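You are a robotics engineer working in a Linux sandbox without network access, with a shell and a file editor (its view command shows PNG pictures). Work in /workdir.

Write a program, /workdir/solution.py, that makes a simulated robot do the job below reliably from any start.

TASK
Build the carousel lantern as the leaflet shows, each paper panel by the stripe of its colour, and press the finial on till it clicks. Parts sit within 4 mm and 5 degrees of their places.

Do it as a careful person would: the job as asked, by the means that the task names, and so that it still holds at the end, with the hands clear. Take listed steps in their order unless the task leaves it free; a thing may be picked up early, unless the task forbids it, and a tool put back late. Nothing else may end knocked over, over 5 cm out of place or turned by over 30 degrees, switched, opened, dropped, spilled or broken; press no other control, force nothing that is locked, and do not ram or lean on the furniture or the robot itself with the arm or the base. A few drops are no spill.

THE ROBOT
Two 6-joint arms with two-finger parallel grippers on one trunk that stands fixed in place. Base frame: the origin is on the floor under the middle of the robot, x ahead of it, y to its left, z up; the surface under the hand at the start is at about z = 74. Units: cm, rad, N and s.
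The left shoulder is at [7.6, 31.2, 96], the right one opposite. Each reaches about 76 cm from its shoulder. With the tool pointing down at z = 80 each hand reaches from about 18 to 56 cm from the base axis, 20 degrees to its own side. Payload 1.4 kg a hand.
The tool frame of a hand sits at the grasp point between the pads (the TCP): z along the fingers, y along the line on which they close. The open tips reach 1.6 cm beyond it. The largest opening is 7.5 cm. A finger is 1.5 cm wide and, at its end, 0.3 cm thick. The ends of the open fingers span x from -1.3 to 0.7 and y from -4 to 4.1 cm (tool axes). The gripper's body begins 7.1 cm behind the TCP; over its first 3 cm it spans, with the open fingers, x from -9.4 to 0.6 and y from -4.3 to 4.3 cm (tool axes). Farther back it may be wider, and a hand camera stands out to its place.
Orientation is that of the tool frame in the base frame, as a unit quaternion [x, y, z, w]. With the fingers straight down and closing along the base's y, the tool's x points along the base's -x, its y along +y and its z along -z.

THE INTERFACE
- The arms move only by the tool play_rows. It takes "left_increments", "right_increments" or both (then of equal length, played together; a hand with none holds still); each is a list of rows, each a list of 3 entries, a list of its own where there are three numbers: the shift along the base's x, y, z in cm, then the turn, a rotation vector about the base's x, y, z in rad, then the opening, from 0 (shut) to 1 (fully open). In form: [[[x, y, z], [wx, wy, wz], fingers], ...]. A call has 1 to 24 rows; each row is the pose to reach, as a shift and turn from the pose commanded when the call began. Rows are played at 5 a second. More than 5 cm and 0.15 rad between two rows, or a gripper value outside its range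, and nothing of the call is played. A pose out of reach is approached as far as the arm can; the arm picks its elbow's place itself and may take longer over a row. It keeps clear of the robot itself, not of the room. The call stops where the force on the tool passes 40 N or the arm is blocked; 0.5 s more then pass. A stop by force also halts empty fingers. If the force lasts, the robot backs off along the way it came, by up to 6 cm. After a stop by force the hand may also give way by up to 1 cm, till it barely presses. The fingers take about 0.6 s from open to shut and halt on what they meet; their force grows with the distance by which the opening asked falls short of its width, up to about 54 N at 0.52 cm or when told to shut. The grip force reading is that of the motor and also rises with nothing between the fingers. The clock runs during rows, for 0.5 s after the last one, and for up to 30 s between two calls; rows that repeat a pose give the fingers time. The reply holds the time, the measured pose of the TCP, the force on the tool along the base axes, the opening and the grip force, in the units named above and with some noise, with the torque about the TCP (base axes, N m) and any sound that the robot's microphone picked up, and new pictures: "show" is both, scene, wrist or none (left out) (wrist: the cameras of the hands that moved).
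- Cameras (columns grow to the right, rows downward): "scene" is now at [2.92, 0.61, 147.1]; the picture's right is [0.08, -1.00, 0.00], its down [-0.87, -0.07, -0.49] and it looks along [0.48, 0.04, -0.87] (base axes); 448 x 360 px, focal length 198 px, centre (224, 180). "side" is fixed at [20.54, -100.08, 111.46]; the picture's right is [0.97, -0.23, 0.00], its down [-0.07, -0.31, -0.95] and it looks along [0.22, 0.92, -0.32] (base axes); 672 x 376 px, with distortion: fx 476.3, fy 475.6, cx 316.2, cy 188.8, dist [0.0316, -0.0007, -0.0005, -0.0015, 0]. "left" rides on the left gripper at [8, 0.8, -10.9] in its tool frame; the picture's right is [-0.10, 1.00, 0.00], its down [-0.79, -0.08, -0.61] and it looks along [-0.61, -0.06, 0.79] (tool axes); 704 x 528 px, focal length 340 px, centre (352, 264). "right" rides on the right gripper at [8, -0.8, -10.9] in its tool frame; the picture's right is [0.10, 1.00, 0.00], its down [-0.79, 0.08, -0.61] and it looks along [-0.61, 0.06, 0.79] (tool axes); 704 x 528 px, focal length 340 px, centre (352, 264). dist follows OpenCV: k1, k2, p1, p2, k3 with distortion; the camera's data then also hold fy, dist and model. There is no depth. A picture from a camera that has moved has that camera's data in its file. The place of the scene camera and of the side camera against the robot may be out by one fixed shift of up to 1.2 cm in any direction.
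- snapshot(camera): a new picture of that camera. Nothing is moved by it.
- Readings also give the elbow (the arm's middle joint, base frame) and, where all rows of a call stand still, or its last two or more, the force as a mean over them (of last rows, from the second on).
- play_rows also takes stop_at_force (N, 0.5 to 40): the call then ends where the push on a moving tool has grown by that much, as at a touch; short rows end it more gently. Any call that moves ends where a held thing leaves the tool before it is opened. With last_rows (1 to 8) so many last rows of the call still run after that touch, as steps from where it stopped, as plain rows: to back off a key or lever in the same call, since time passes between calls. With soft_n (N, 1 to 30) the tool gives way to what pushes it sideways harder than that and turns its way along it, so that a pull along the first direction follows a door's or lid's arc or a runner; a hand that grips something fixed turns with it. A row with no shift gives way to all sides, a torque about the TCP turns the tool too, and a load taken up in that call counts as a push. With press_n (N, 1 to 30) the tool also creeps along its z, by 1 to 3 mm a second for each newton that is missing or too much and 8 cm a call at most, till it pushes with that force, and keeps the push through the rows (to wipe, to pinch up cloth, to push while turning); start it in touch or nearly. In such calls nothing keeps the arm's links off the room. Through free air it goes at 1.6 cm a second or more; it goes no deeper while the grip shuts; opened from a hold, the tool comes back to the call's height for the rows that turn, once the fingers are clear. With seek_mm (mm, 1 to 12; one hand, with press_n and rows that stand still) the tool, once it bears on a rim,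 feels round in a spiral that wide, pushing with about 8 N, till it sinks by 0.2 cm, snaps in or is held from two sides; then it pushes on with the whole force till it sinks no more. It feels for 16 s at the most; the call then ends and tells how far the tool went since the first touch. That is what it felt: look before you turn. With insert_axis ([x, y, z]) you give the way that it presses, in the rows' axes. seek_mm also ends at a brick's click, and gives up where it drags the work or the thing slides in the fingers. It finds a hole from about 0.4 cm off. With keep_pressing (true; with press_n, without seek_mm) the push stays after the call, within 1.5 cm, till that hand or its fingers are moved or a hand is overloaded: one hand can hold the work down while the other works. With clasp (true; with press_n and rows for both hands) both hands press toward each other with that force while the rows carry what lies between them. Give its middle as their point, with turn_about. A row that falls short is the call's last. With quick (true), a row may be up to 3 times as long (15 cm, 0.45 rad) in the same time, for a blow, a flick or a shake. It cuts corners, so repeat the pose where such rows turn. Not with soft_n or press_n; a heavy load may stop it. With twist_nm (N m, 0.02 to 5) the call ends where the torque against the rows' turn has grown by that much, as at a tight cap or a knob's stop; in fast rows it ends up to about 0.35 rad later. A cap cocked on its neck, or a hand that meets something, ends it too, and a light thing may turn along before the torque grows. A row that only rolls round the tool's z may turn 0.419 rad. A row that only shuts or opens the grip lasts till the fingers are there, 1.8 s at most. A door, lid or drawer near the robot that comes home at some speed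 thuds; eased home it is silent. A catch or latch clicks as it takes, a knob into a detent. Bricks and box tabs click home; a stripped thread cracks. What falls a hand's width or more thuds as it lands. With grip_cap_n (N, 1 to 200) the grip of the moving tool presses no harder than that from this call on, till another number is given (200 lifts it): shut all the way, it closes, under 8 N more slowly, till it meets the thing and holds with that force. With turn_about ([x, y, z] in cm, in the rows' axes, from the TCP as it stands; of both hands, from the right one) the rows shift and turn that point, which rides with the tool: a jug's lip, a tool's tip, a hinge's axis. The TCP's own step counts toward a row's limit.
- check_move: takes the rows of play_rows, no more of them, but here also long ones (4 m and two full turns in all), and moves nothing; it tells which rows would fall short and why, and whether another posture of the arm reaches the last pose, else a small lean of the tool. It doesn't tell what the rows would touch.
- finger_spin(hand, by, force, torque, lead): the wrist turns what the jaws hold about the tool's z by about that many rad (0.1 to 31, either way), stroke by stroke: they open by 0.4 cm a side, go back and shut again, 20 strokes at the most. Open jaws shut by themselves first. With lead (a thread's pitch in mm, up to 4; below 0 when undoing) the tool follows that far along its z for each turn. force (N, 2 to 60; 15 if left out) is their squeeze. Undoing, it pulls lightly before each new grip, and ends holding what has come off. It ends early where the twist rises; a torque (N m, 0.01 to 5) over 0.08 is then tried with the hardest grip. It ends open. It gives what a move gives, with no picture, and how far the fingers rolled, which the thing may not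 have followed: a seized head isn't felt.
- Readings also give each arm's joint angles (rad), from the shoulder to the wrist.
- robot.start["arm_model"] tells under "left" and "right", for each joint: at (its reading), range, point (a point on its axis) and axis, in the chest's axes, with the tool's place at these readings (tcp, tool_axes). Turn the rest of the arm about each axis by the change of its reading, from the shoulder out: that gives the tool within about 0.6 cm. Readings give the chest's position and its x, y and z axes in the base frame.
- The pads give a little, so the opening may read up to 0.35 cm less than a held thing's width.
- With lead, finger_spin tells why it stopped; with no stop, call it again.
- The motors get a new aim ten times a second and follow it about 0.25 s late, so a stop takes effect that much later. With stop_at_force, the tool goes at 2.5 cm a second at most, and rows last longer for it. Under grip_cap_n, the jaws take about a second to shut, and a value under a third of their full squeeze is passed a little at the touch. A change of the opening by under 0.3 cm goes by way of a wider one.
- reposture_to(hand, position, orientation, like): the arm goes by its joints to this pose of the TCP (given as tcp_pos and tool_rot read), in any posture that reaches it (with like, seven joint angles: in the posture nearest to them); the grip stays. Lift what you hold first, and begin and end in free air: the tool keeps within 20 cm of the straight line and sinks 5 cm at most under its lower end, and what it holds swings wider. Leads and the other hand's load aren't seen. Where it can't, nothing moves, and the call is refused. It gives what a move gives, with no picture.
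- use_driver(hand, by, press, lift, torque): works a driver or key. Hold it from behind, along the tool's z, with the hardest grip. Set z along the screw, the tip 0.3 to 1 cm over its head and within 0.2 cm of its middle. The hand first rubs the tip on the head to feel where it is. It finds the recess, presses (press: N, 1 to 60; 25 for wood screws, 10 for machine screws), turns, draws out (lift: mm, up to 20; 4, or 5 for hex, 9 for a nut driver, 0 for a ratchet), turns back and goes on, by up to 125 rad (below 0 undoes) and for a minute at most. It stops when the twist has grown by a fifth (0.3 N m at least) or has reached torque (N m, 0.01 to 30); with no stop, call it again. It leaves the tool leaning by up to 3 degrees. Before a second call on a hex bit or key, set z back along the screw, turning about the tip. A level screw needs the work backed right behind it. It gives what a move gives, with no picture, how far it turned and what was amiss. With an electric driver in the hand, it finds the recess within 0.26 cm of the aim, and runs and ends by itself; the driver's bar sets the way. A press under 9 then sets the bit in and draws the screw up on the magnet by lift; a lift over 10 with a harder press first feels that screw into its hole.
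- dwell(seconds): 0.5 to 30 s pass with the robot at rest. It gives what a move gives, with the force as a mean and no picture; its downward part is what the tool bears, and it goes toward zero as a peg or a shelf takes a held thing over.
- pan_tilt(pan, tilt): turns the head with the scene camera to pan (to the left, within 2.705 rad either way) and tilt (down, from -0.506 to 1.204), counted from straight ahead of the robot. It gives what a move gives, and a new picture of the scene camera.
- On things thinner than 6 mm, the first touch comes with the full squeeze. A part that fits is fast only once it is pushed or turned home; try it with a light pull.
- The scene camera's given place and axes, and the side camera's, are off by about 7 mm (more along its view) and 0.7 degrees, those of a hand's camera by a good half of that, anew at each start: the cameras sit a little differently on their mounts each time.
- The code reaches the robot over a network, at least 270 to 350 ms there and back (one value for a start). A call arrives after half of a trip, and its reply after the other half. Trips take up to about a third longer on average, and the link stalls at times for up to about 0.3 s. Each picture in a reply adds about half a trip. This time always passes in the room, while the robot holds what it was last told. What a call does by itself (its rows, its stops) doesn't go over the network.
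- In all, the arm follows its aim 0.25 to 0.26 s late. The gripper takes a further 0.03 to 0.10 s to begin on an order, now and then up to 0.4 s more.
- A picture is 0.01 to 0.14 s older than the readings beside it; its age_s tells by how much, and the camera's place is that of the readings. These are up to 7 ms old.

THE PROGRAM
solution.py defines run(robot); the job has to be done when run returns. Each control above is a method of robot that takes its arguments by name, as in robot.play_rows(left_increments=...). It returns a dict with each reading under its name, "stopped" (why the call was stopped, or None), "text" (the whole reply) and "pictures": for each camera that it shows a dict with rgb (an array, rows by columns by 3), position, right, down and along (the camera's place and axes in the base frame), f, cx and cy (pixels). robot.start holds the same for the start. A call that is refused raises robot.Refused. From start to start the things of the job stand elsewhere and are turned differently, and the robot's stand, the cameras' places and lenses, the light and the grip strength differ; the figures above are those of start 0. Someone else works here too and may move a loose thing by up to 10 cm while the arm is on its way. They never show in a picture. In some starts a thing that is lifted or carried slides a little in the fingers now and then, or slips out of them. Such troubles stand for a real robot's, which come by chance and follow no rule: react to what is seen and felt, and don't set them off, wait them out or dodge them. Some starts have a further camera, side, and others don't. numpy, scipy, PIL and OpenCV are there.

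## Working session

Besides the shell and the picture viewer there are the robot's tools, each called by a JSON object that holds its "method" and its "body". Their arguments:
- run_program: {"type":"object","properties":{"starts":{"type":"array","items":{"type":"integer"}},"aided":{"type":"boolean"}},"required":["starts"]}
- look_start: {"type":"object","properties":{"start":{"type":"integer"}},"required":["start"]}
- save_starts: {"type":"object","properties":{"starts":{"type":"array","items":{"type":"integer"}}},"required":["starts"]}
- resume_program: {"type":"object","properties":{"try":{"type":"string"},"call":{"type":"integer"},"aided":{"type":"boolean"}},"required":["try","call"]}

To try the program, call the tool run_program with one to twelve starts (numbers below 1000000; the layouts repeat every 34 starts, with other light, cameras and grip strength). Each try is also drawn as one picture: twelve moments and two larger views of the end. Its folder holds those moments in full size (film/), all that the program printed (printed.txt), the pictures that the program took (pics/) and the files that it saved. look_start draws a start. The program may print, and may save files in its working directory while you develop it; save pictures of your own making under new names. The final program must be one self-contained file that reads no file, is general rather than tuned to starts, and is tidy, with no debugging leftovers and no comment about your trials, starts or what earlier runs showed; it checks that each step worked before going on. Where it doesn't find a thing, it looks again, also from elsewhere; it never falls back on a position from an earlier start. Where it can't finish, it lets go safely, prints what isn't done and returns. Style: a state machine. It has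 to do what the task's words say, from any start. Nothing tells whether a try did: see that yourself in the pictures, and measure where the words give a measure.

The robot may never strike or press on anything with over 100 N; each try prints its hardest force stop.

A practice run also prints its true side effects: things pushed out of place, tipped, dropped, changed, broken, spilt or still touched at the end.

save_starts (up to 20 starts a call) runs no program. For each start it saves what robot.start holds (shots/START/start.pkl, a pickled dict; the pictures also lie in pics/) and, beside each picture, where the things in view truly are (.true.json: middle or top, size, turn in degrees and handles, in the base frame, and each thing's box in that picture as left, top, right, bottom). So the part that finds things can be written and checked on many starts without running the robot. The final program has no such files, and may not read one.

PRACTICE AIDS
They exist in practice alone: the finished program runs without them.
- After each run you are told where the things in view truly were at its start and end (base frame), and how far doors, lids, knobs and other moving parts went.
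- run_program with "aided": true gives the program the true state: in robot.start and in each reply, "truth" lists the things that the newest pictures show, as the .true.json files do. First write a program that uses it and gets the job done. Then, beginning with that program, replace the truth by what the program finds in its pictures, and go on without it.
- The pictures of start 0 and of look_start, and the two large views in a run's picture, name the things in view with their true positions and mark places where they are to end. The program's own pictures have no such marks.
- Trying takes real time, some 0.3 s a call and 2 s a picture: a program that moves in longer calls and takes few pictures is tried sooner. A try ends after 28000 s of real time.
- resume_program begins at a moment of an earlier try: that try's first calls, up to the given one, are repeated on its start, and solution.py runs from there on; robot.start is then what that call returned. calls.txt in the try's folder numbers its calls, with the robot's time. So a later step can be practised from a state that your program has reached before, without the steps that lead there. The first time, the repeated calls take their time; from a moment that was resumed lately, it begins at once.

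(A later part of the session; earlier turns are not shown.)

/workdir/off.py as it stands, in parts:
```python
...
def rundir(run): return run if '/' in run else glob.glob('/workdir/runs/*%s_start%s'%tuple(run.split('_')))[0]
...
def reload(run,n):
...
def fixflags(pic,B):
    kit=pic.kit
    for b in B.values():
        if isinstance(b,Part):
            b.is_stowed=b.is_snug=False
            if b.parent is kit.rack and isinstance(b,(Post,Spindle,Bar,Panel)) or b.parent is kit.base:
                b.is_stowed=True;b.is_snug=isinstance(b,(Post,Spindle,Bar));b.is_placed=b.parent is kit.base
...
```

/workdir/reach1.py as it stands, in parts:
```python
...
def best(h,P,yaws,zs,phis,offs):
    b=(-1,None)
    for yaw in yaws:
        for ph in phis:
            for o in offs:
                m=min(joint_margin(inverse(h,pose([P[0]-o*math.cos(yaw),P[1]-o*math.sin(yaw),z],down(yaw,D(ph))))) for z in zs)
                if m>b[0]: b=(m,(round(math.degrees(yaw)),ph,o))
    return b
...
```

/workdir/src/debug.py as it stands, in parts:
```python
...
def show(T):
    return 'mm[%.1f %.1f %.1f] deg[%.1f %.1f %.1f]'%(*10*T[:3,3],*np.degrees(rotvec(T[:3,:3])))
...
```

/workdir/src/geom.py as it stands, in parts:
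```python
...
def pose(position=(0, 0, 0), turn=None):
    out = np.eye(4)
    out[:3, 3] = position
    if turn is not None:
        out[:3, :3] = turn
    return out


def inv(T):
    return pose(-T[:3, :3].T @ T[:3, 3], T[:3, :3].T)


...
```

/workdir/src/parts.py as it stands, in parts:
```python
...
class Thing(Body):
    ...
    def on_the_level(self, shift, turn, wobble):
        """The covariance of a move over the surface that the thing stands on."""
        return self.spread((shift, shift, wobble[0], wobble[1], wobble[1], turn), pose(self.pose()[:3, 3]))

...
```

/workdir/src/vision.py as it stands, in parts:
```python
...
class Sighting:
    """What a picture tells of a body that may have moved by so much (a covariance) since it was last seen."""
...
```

```bash
cd /workdir && for s in 21 22 24; do echo "== $s"; grep -n -A22 "dragged rack" runs/015_start$s/log.txt | grep -v "nudge\|PIC\|guess\|path" | cut -c1-170 | head -34; done
```

```text
== 21
268: 233 dragged rack mm[-1.7 -19.1 -0.0] deg[0.0 -0.0 2.8] [-7.  -2.5  2.1]
270- 237     see rack 0.44 chi 0 len 2535 sh 0.33 far 1.1 mm[-2.4 2.3 0.8] deg[0.1 -0.1 0.4]
271: 237 dragged rack mm[2.5 7.4 -0.0] deg[0.0 -0.0 -1.1] [-0.1 -4.1  2.4]
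273- 240     see rack 0.44 chi 0 len 2568 sh 0.32 far 1.3 mm[-2.7 -2.4 -0.0] deg[-0.2 0.0 1.5]
274: 240 dragged rack mm[0.0 2.7 -0.0] deg[0.0 -0.0 0.9] [ 6.9 -2.1 -3.2]
276- 246     see rack 0.45 chi 1 len 3331 sh 0.43 far 2.9 mm[0.2 -5.6 -1.1] deg[-0.1 0.1 0.9]
277- 246 == CHOOSE tea light 1 cpu 70.96
278- 246 pick tea light 1 4.03 left
279- 246 == TAKE tea light 1 cpu 71.87
282- 253     MISS rack 0.30 chi 15 len 2985 sh 0.64 far 2.2 
285- 258     see tea light 1 1.00 chi 0 len 165 sh 1.00 far 0.6 mm[-0.3 -0.6 -0.2] deg[-0.1 0.0 -0.1]
287- 261     see tea light 1 0.90 chi 0 len 255 sh 1.00 far 0.7 mm[0.8 -0.4 -0.2] deg[-0.1 -0.1 -0.0]
292- 267 set mm[2.5 -1.3 -0.6] deg[0.5 0.6 0.3]
293- 269 grip tea light 1 3.45 29.30
295- 269     see tea light 1 0.94 chi 1 len 165 sh 0.73 far 0.9 mm[-0.6 -0.1 0.1] deg[0.9 -0.1 0.1]
--
2194:1610 dragged rack mm[4.4 3.0 -0.0] deg[-0.0 -0.0 -0.4] [6.9 1.9 0.2]
2196-1614     see rack 0.84 chi 0 len 1915 sh 0.35 far 0.8 mm[0.1 0.5 0.3] deg[0.0 -0.0 -0.1]
2197-1614 == TIDY None cpu 344.68
2198-1614 == INSPECT None cpu 344.68
2201-1623     see base 0.96 chi 3 len 859 sh 0.78 far 1.4 mm[-0.4 1.2 -0.3] deg[0.1 0.1 0.0]
2202-1623     see tray 0.78 chi 2 len 176 sh 0.28 far 1.1 mm[-0.5 -0.0 -0.3] deg[0.0 0.0 -0.1]
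2203-1623     see blue panel 0.96 chi 9 len 357 sh 0.31 far 1.3 mm[0.9 0.3 0.1] deg[0.1 -0.3 -0.1]
2204-1623     see yellow panel 0.69 chi 1 len 123 sh 0.14 far 0.6 mm[-0.3 0.1 -0.2] deg[0.0 -0.1 -0.1]
2205-1623     see top frame 0.95 chi 5 len 1589 sh 0.93 far 0.8 mm[0.0 -0.2 -0.3] deg[-0.0 0.1 0.0]
2206-1623     see finial 0.87 chi 0 len 99 sh 0.79 far 0.3 mm[0.0 -0.0 0.0] deg[0.2 -0.0 0.0]
2210-1636     see base 0.83 chi 1 len 895 sh 0.78 far 0.8 mm[-0.4 0.3 -0.1] deg[-0.0 0.0 0.1]
2211-1636     see rack 0.96 chi 0 len 1242 sh 0.62 far 1.5 mm[-0.3 -0.2 -0.6] deg[-0.1 0.0 -0.0]
2212-1636     see tray 0.97 chi 2 len 260 sh 0.23 far 0.7 mm[-0.1 0.1 -0.3] deg[0.0 0.0 -0.0]
2213-1636     see red panel 0.52 chi 18 len 348 sh 0.31 far 1.8 mm[-0.7 -0.6 0.2] deg[-0.0 0.3 -0.1]
2214-1636     see top frame 0.98 chi 10 len 1529 sh 0.90 far 0.5 mm[0.0 0.0 -0.2] deg[-0.1 0.0 0.0]
2215-1636     see finial 0.53 chi 2 len 97 sh 0.79 far 0.5 mm[-0.0 0.0 -0.1] deg[0.0 0.0 -0.0]
== 22
291: 233 dragged rack mm[25.6 2.1 -0.0] deg[0.0 0.0 -3.1] [ 8.6 -1.9 -2. ]
293- 237     see rack 0.48 chi 0 len 2775 sh 0.34 far 1.0 mm[3.5 -1.0 -0.1] deg[-0.0 -0.0 1.0]
294: 237 dragged rack mm[-1.6 -7.6 -0.0] deg[0.0 -0.0 1.5] [ 9.2 -1.3 -1.9]
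296- 241     see rack 0.47 chi 0 len 2792 sh 0.35 far 2.1 mm[3.1 -1.4 -0.6] deg[0.0 0.4 1.3]
297: 241 dragged rack mm[0.5 -5.4 -0.0] deg[0.0 0.0 1.6] [ 0.8 -0.8  1.9]
299- 247     see rack 0.53 chi 0 len 3103 sh 0.42 far 1.9 mm[-1.7 0.4 0.6] deg[-0.1 -0.1 -1.7]
300- 247 == CHOOSE tea light 1 cpu 59.21
301- 247 pick tea light 1 10.15 left
302- 247 == TAKE tea light 1 cpu 59.32
306- 257     see tea light 1 0.68 chi 2 len 195 sh 0.73 far 1.6 mm[1.5 -1.3 -0.6] deg[0.4 0.0 -1.9]
308- 260     see tea light 1 0.75 chi 1 len 246 sh 0.73 far 1.0 mm[0.5 -0.0 -1.2] deg[0.1 0.0 -1.5]
309- 262 NOTE call 113 play_rows ['stops so far: 1, the hardest at 40 N', 'stopped in row 5 (left hand): the force on the tool passed its limit at 40 N (the readings are 
310- 262 set mm[-0.3 0.2 -0.4] deg[-1.0 -0.2 2.3]
311- 264 NOTE call 114 play_rows ['stops so far: 1, the hardest at 40 N'] None
312- 264 grip tea light 1 3.44 26.40
314- 264     see tea light 1 0.43 chi 22 len 256 sh 0.75 far 3.3 mm[3.0 2.0 3.3] deg[1.2 -5.8 0.2]
315- 267 NOTE call 116 play_rows ['stops so far: 1, the hardest at 40 N'] None
317- 267     see tea light 1 0.50 chi 3 len 232 sh 0.65 far 2.3 mm[3.3 0.3 2.5] deg[-0.3 -2.7 0.5]
318- 267 held mm[4.6 -0.1 1.6] deg[7.6 8.8 -4.2]
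319- 267 == BRING tea light 1 cpu 60.30
--
2749:1877 dragged rack mm[-7.5 -1.2 -0.0] deg[-0.0 -0.0 0.4] [-11.6   0.9   1.4]
2750-1879 NOTE call 1076 play_rows ['stops so far: 1, the hardest at 40 N'] None
2752-1879     see rack 0.86 chi 0 len 1793 sh 0.31 far 0.7 mm[-0.3 1.3 0.2] deg[0.2 0.0 -0.3]
2753:1879 dragged rack mm[-0.3 0.4 -0.0] deg[-0.0 -0.0 0.2] [-11.5   0.9   0.9]
2754-1881 NOTE call 1078 play_rows ['stops so far: 1, the hardest at 40 N'] None
2755-1883 NOTE call 1079 play_rows ['stops so far: 1, the hardest at 40 N'] None
2756-1885 NOTE call 1080 play_rows ['stops so far: 1, the hardest at 40 N'] None
2758-1885     see rack 0.87 chi 0 len 2130 sh 0.42 far 1.1 mm[-0.6 -0.8 0.7] deg[-0.0 -0.1 -0.0]
2759-1885 == TIDY None cpu 303.63
2760-1885 == INSPECT None cpu 303.63
2761-1887 NOTE call 1082 play_rows ['stops so far: 1, the hardest at 40 N'] None
2763-1894 NOTE call 1083 play_rows ['stops so far: 1, the hardest at 40 N'] None
2765-1894     see base 0.83 chi 2 len 1391 sh 0.81 far 1.0 mm[-1.6 0.5 -0.9] deg[0.1 0.1 -0.0]
== 24
470: 499 dragged rack mm[23.1 1.2 -0.0] deg[0.0 0.0 -3.8] [10.  -4.2 -2.8]
472- 503     see rack 0.51 chi 0 len 2665 sh 0.33 far 1.6 mm[4.6 -1.4 -0.6] deg[-0.2 0.2 -0.0]
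473: 503 dragged rack mm[-5.1 -6.8 -0.0] deg[0.0 0.0 1.0] [ 8.8 -3.6 -1.6]
475- 506     see rack 0.56 chi 0 len 2689 sh 0.33 far 2.0 mm[4.2 -1.2 -1.1] deg[-0.0 0.4 0.2]
476: 506 dragged rack mm[-2.6 -4.0 -0.0] deg[0.0 0.0 0.7] [ 6.2 -4.9 -2.5]
478- 513     see rack 0.56 chi 0 len 3494 sh 0.41 far 1.9 mm[-3.4 -0.9 0.3] deg[0.0 -0.1 -0.7]
479- 513 == CHOOSE tea light 2 cpu 201.63
480- 513 pick tea light 2 7.94 left
481- 513 == TAKE tea light 2 cpu 201.93
484- 521     MISS rack 0.34 chi 2 len 529 sh 0.27 far 1.6 
486- 521     see tea light 2 0.93 chi 1 len 148 sh 0.59 far 1.0 mm[0.6 -1.1 1.0] deg[0.0 0.0 -0.1]
488- 524     see tea light 2 0.90 chi 0 len 239 sh 0.86 far 0.6 mm[0.1 0.6 -0.3] deg[-0.1 -0.0 0.0]
490- 527     see tea light 2 0.82 chi 1 len 238 sh 0.73 far 0.9 mm[-0.5 0.1 -1.0] deg[-0.2 0.2 0.1]
492- 530 set mm[0.1 -0.3 -0.5] deg[-0.1 0.3 0.0]
493- 532 grip tea light 2 3.47 29.50
495- 532     see tea light 2 0.75 chi 3 len 253 sh 0.71 far 1.5 mm[0.4 -0.4 1.9] deg[0.3 -0.2 -0.1]
497- 535     see tea light 2 0.68 chi 0 len 259 sh 0.73 far 0.6 mm[0.4 -0.4 -0.4] deg[-0.9 -0.7 0.3]
498- 535 held mm[1.5 0.0 0.1] deg[-0.0 1.3 0.2]
--
2713:2845 dragged rack mm[-9.1 -0.5 -0.0] deg[0.0 -0.0 0.3] [-11.8   3.    1.9]
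2715-2848     see rack 0.88 chi 0 len 2449 sh 0.45 far 0.7 mm[0.2 -0.0 -0.1] deg[0.2 -0.1 -0.1]
2716:2848 dragged rack mm[-0.9 -0.7 -0.0] deg[0.0 -0.0 0.1] [-10.8   3.3   0.6]
2718-2853     see rack 0.91 chi 0 len 2511 sh 0.50 far 2.3 mm[0.4 -1.7 1.7] deg[-0.1 -0.2 0.0]
2719-2853 == TIDY None cpu 787.01
2720-2853 == INSPECT None cpu 787.01
2723-2863     see base 0.93 chi 4 len 1039 sh 0.80 far 1.1 mm[-0.8 0.0 0.3] deg[-0.0 0.0 0.1]
2724-2863     see rack 0.98 chi 7 len 479 sh 0.19 far 2.0 mm[1.5 0.4 0.1] deg[0.0 -0.0 -0.1]
2725-2863     see tray 0.78 chi 7 len 1078 sh 0.65 far 1.3 mm[0.4 -0.0 0.3] deg[-0.0 -0.0 0.1]
2728-2863     see green panel 0.89 chi 4 len 109 sh 0.11 far 0.9 mm[-0.1 0.7 0.2] deg[-0.3 -0.2 -0.5]
2729-2863     see red panel 1.00 chi 16 len 507 sh 0.37 far 2.0 mm[1.5 -0.3 0.2] deg[-0.1 -0.8 0.3]
2730-2863     see top frame 0.98 chi 4 len 1701 sh 0.96 far 0.4 mm[0.1 0.0 -0.1] deg[0.1 0.1 -0.0]
2734-2876     see base 0.84 chi 0 len 1189 sh 0.85 far 1.0 mm[-1.1 0.2 -0.9] deg[-0.0 0.1 0.1]
2735-2876     see rack 0.88 chi 2 len 321 sh 0.32 far 0.6 mm[-0.3 0.0 0.2] deg[0.0 -0.0 -0.0]
2738-2876     see yellow panel 0.53 chi 13 len 435 sh 0.34 far 1.8 mm[-0.9 0.3 0.3] deg[0.1 0.3 0.1]
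```

```bash
cd /workdir && export OMP_NUM_THREADS=1 OPENBLAS_NUM_THREADS=1; sed -n 262,322p runs/015_start22/log.txt | cut -c1-330 | grep -v nudge; cat sh.py
```

```text
 207   slide rack [-8.   2.5  0. ] 15.19
 207   slide rack [-4.   7.5  0. ] 15.25
 207   slide rack [-8.  5.  0.] 15.72
 207   slide rack [-6.   7.5  0. ] 15.80
 207   slide rack [-10.   0.   0.] 16.00
 207   slide rack [ 0. 10.  0.] inf
 207   slide rack [-2. 10.  0.] inf
 207   slide rack [ 2. 10.  0.] inf
 207   slide rack [-10.    2.5   0. ] 16.15
 207   slide rack [-4. 10.  0.] 16.39
 207   slide rack [-8.   7.5  0. ] 16.48
 207   slide rack [-10.   5.   0.] 16.59
 207   slide rack [-6. 10.  0.] 16.83
 207   slide rack [-10.    7.5   0. ] 17.25
 207   slide rack [-8. 10.  0.] 17.40
 207   slide rack [-10.  10.   0.] 18.07
 218   path left 3 gap 1.67 from 2.47
 221   PIC 35 left call 90
 221     see rack 0.83 chi 1 len 3412 sh 0.43 far 1.3 mm[-0.5 -0.8 -0.8] deg[-0.0 0.1 -0.1]
 221     see spindle 0.87 chi 1 len 373 sh 0.85 far 0.8 mm[0.1 -0.2 0.1] deg[0.0 0.1 -0.0]
 224   PIC 36 left call 92
 224     see rack 0.74 chi 1 len 2738 sh 0.34 far 0.7 mm[0.4 0.2 -0.3] deg[0.0 -0.0 0.0]
 224     see spindle 0.87 chi 0 len 421 sh 0.71 far 0.5 mm[-0.1 -0.0 0.0] deg[-0.0 0.1 0.0]
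 228 set mm[-1.6 -0.4 -1.4] deg[-0.3 -0.6 -0.3]
 230 grip spindle 1.47 54.00
 233   PIC 37 left call 97
 233     see rack 0.84 chi 0 len 2713 sh 0.33 far 3.5 mm[11.3 5.4 -0.0] deg[-0.1 0.1 -3.8]
 233 dragged rack mm[25.6 2.1 -0.0] deg[0.0 0.0 -3.1] [ 8.6 -1.9 -2. ]
 237   PIC 38 left call 99
 237     see rack 0.48 chi 0 len 2775 sh 0.34 far 1.0 mm[3.5 -1.0 -0.1] deg[-0.0 -0.0 1.0]
 237 dragged rack mm[-1.6 -7.6 -0.0] deg[0.0 -0.0 1.5] [ 9.2 -1.3 -1.9]
 241   PIC 39 left call 101
 241     see rack 0.47 chi 0 len 2792 sh 0.35 far 2.1 mm[3.1 -1.4 -0.6] deg[0.0 0.4 1.3]
 241 dragged rack mm[0.5 -5.4 -0.0] deg[0.0 0.0 1.6] [ 0.8 -0.8  1.9]
 247   PIC 40 left call 105
 247     see rack 0.53 chi 0 len 3103 sh 0.42 far 1.9 mm[-1.7 0.4 0.6] deg[-0.1 -0.1 -1.7]
 247 == CHOOSE tea light 1 cpu 59.21
 247 pick tea light 1 10.15 left
 247 == TAKE tea light 1 cpu 59.32
 249   path left 4 gap 1.21 from 0.75
 254   PIC 41 left call 108
 257   PIC 42 left call 110
 257     see tea light 1 0.68 chi 2 len 195 sh 0.73 far 1.6 mm[1.5 -1.3 -0.6] deg[0.4 0.0 -1.9]
 260   PIC 43 left call 112
 260     see tea light 1 0.75 chi 1 len 246 sh 0.73 far 1.0 mm[0.5 -0.0 -1.2] deg[0.1 0.0 -1.5]
 262 NOTE call 113 play_rows ['stops so far: 1, the hardest at 40 N', 'stopped in row 5 (left hand): the force on the tool passed its limit at 40 N (the readings are from after the stop); the commanded pose is now the measured one'] stopped in row 5 (left hand): the force on the tool passed its limit at 40 N (the readings are fr
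 262 set mm[-0.3 0.2 -0.4] deg[-1.0 -0.2 2.3]
 264 NOTE call 114 play_rows ['stops so far: 1, the hardest at 40 N'] None
 264 grip tea light 1 3.44 26.40
 264   PIC 44 left call 115
 264     see tea light 1 0.43 chi 22 len 256 sh 0.75 far 3.3 mm[3.0 2.0 3.3] deg[1.2 -5.8 0.2]
 267 NOTE call 116 play_rows ['stops so far: 1, the hardest at 40 N'] None
 267   PIC 45 left call 117
 267     see tea light 1 0.50 chi 3 len 232 sh 0.65 far 2.3 mm[3.3 0.3 2.5] deg[-0.3 -2.7 0.5]
 267 held mm[4.6 -0.1 1.6] deg[7.6 8.8 -4.2]
 267 == BRING tea light 1 cpu 60.30
 267 way inf inf 1 slack 1.00
 267 == SET_DOWN tea light 1 cpu 62.52
 267   path left None gap 1.36 from 0.73
# python sh.py run names(comma) n n n ... -> /tmp/o.png
exec(open('off.py').read())
log=lambda *a:None
run=sys.argv[1];names=[n for n in sys.argv[2].split(',') if n];ims=[shot(run,int(n),names,sc=float(os.environ.get('SC',.85))) for n in sys.argv[3:]]
h=max(i.shape[0] for i in ims);w=max(i.shape[1] for i in ims);ims=[np.pad(i,((0,h-i.shape[0]),(0,w-i.shape[1]),(0,0))) for i in ims]
c=int(os.environ.get('C',2))
while len(ims)%c: ims.append(0*ims[0])
cv2.imwrite('/tmp/o.png',np.vstack([np.hstack(ims[k:k+c]) for k in range(0,len(ims),c)]))
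```

```bash
cd /workdir && export OMP_NUM_THREADS=1 OPENBLAS_NUM_THREADS=1; SC=.85 C=2 python sh.py 015_22 "rack,post 1,post 2,post 3,post 4,spindle,tea light 1,tea light 2" 37 38 40 43
```

```text
(no output)
```

View /tmp/o.png

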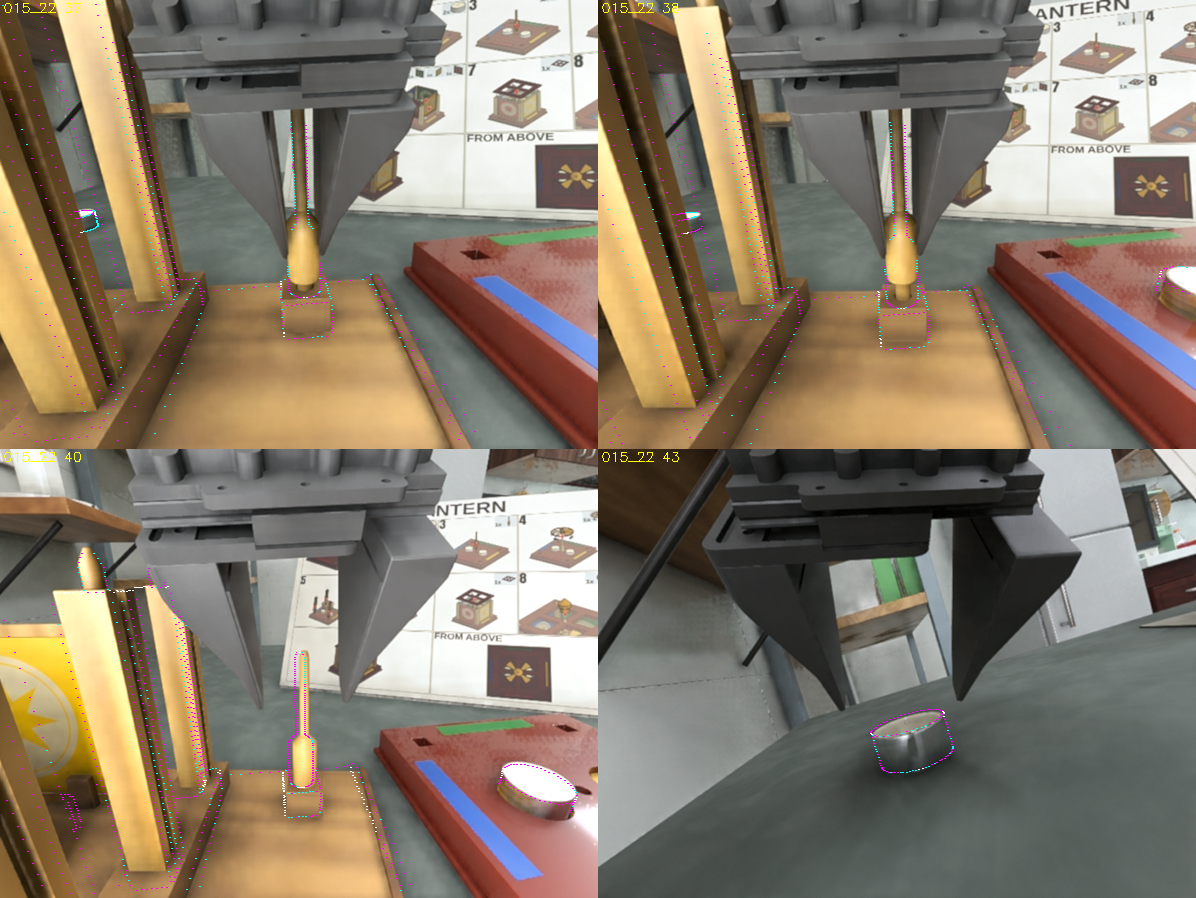

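```bash
cd /workdir && export OMP_NUM_THREADS=1 OPENBLAS_NUM_THREADS=1; cat > t61.py <<'E'
exec(open('off.py').read())
log=lambda *a:None
def pics(run,t0,t1):
    return [int(l.split()[2]) for l in open(rundir(run)+'/log.txt') if ' PIC ' in l and t0<=int(l.split()[0])<=t1]
for run,t0,t1 in (('015_22',233,254),('015_21',233,258),('015_24',499,521)):
  for n in pics(run,t0,t1):
    out=[]
    for sh,tn,wob in ((0,0,(0,0)),(.5,.05,(.003,1e-4)),(1.2,.1,(.003,1e-4)),(.5,.05,(.2,.02))):
        pic,B=reload(run,n);fixflags(pic,B);r=B['rack'];best=None
        for k in range(3):
            s=Sighting(pic,r,r.on_the_level(sh+.08,tn+.008,np.maximum(wob,(.003,1e-4))))
            if s.seen is not None and (best is None or s.found>best.found): best=s
        out.append('none' if best is None else '%.2f %s'%(best.found,show(inv(r.pose())@pic.camera.pose()@best.seen)))
    print(run,n,' | '.join(out))
E
python t61.py
```

```text
015_22 37 0.83 mm[11.3 5.4 0.0] deg[-0.1 0.0 -3.8] | 0.53 mm[7.9 -1.0 0.1] deg[0.0 -0.1 0.6] | 0.44 mm[5.0 -6.2 -0.2] deg[0.2 -0.3 3.8] | 0.52 mm[7.5 -1.3 0.4] deg[-0.0 0.0 0.7]
015_22 38 0.50 mm[3.3 -1.2 -0.3] deg[0.0 -0.1 1.1] | 0.52 mm[15.2 2.3 -0.0] deg[-0.3 0.3 -2.0] | 0.53 mm[16.3 3.0 -0.7] deg[-0.3 0.3 -2.4] | 0.52 mm[15.5 2.6 0.2] deg[-0.4 0.6 -2.3]
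015_22 39 0.46 mm[5.2 0.2 -0.3] deg[0.4 0.0 0.5] | 0.53 mm[16.1 2.8 -1.6] deg[-0.0 0.6 -2.2] | 0.52 mm[17.4 3.6 -0.7] deg[0.2 0.3 -2.4] | 0.53 mm[15.7 2.6 -0.4] deg[-0.8 1.7 -2.5]
015_22 40 0.54 mm[-2.3 0.1 0.1] deg[-0.1 -0.0 -1.5] | 0.48 mm[7.6 -0.8 -0.9] deg[-0.0 0.1 -1.4] | 0.43 mm[8.3 -6.4 -0.5] deg[0.1 0.0 2.0] | 0.49 mm[7.7 -0.4 -2.7] deg[-0.2 0.9 -1.6]
015_22 41 none | none | none | none
015_21 36 0.47 mm[-2.9 -1.0 1.9] deg[0.3 -0.0 1.1] | 0.56 mm[-2.5 -5.1 0.7] deg[0.4 -0.0 3.9] | 0.66 mm[-6.4 -8.0 0.8] deg[0.4 -0.1 4.9] | 0.51 mm[5.0 -3.1 -0.7] deg[0.0 0.8 4.9]
015_21 37 0.47 mm[-1.9 2.8 -0.1] deg[0.1 -0.0 0.1] | 0.45 mm[-4.0 -6.9 -0.4] deg[0.1 -0.1 5.9] | 0.61 mm[-8.4 -10.2 0.5] deg[0.1 -0.1 7.0] | 0.36 mm[4.7 -5.1 -1.3] deg[-0.0 0.2 2.8]
015_21 38 0.45 mm[-3.0 -2.6 -0.0] deg[-0.1 -0.0 1.7] | 0.65 mm[-8.4 -11.2 0.7] deg[-0.1 -0.1 6.8] | 0.57 mm[-4.0 -7.7 -0.6] deg[-0.1 -0.1 5.8] | 0.45 mm[3.5 -2.4 -1.5] deg[-0.3 0.2 1.3]
015_21 39 0.45 mm[-0.0 -5.7 -1.2] deg[-0.1 0.2 1.0] | 0.45 mm[-4.8 -6.1 0.2] deg[-0.1 -0.1 1.8] | 0.83 mm[-12.5 -15.2 -0.1] deg[-0.1 0.1 6.8] | 0.45 mm[0.4 -5.5 -1.2] deg[0.0 -0.0 1.0]
015_21 40 0.30 mm[-2.2 1.0 0.1] deg[0.2 0.2 -0.5] | 0.23 mm[4.6 -2.3 0.4] deg[0.0 -0.1 1.6] | 0.27 mm[5.1 -1.8 -0.4] deg[0.0 0.1 1.1] | 0.30 mm[4.6 -3.3 -0.0] deg[1.2 -0.9 3.1]
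015_21 41 0.27 mm[-1.4 4.0 0.6] deg[0.3 0.2 -0.3] | 0.30 mm[1.7 -11.8 0.0] deg[-0.1 -0.1 1.5] | 0.80 mm[-14.5 -10.8 0.2] deg[0.2 0.1 5.8] | 0.31 mm[3.5 -11.9 -1.4] deg[0.3 -0.7 1.4]
015_24 59 0.80 mm[13.4 4.4 0.4] deg[-0.1 0.1 -4.7] | 0.79 mm[13.5 4.4 0.4] deg[-0.1 0.1 -4.7] | 0.76 mm[14.1 4.8 0.2] deg[0.0 -0.1 -4.8] | 0.80 mm[13.4 4.3 0.5] deg[-0.1 0.2 -4.6]
015_24 60 0.57 mm[4.6 -1.4 -1.2] deg[-0.3 0.3 -0.1] | 0.57 mm[20.2 4.1 -1.4] deg[-0.1 0.1 -4.0] | 0.66 mm[20.2 7.9 -0.4] deg[-0.0 -0.0 -7.7] | 0.55 mm[18.3 3.9 0.2] deg[-1.0 1.8 -4.7]
015_24 61 0.53 mm[3.9 -1.3 -0.8] deg[0.0 0.3 0.3] | 0.57 mm[17.2 2.8 -0.3] deg[0.1 0.3 -3.1] | 0.72 mm[18.6 7.4 -0.1] deg[0.3 0.0 -6.9] | 0.59 mm[17.6 3.1 -0.6] deg[-0.1 0.7 -3.3]
015_24 62 0.56 mm[-2.0 -0.1 0.3] deg[0.1 -0.1 -1.1] | 0.61 mm[10.9 3.0 -0.8] deg[0.1 0.0 -3.7] | 0.46 mm[8.0 -17.7 -0.1] deg[-0.0 0.0 7.6] | 0.59 mm[10.5 2.6 -1.4] deg[0.3 -0.7 -3.3]
015_24 63 0.40 mm[2.4 -0.3 0.3] deg[-0.0 -0.0 0.3] | 0.53 mm[16.0 3.9 -0.6] deg[0.1 -0.1 -5.4] | 0.51 mm[15.1 -10.5 -0.6] deg[0.1 -0.2 -5.1] | 0.48 mm[5.0 6.1 3.6] deg[-0.8 3.3 -1.3]
```

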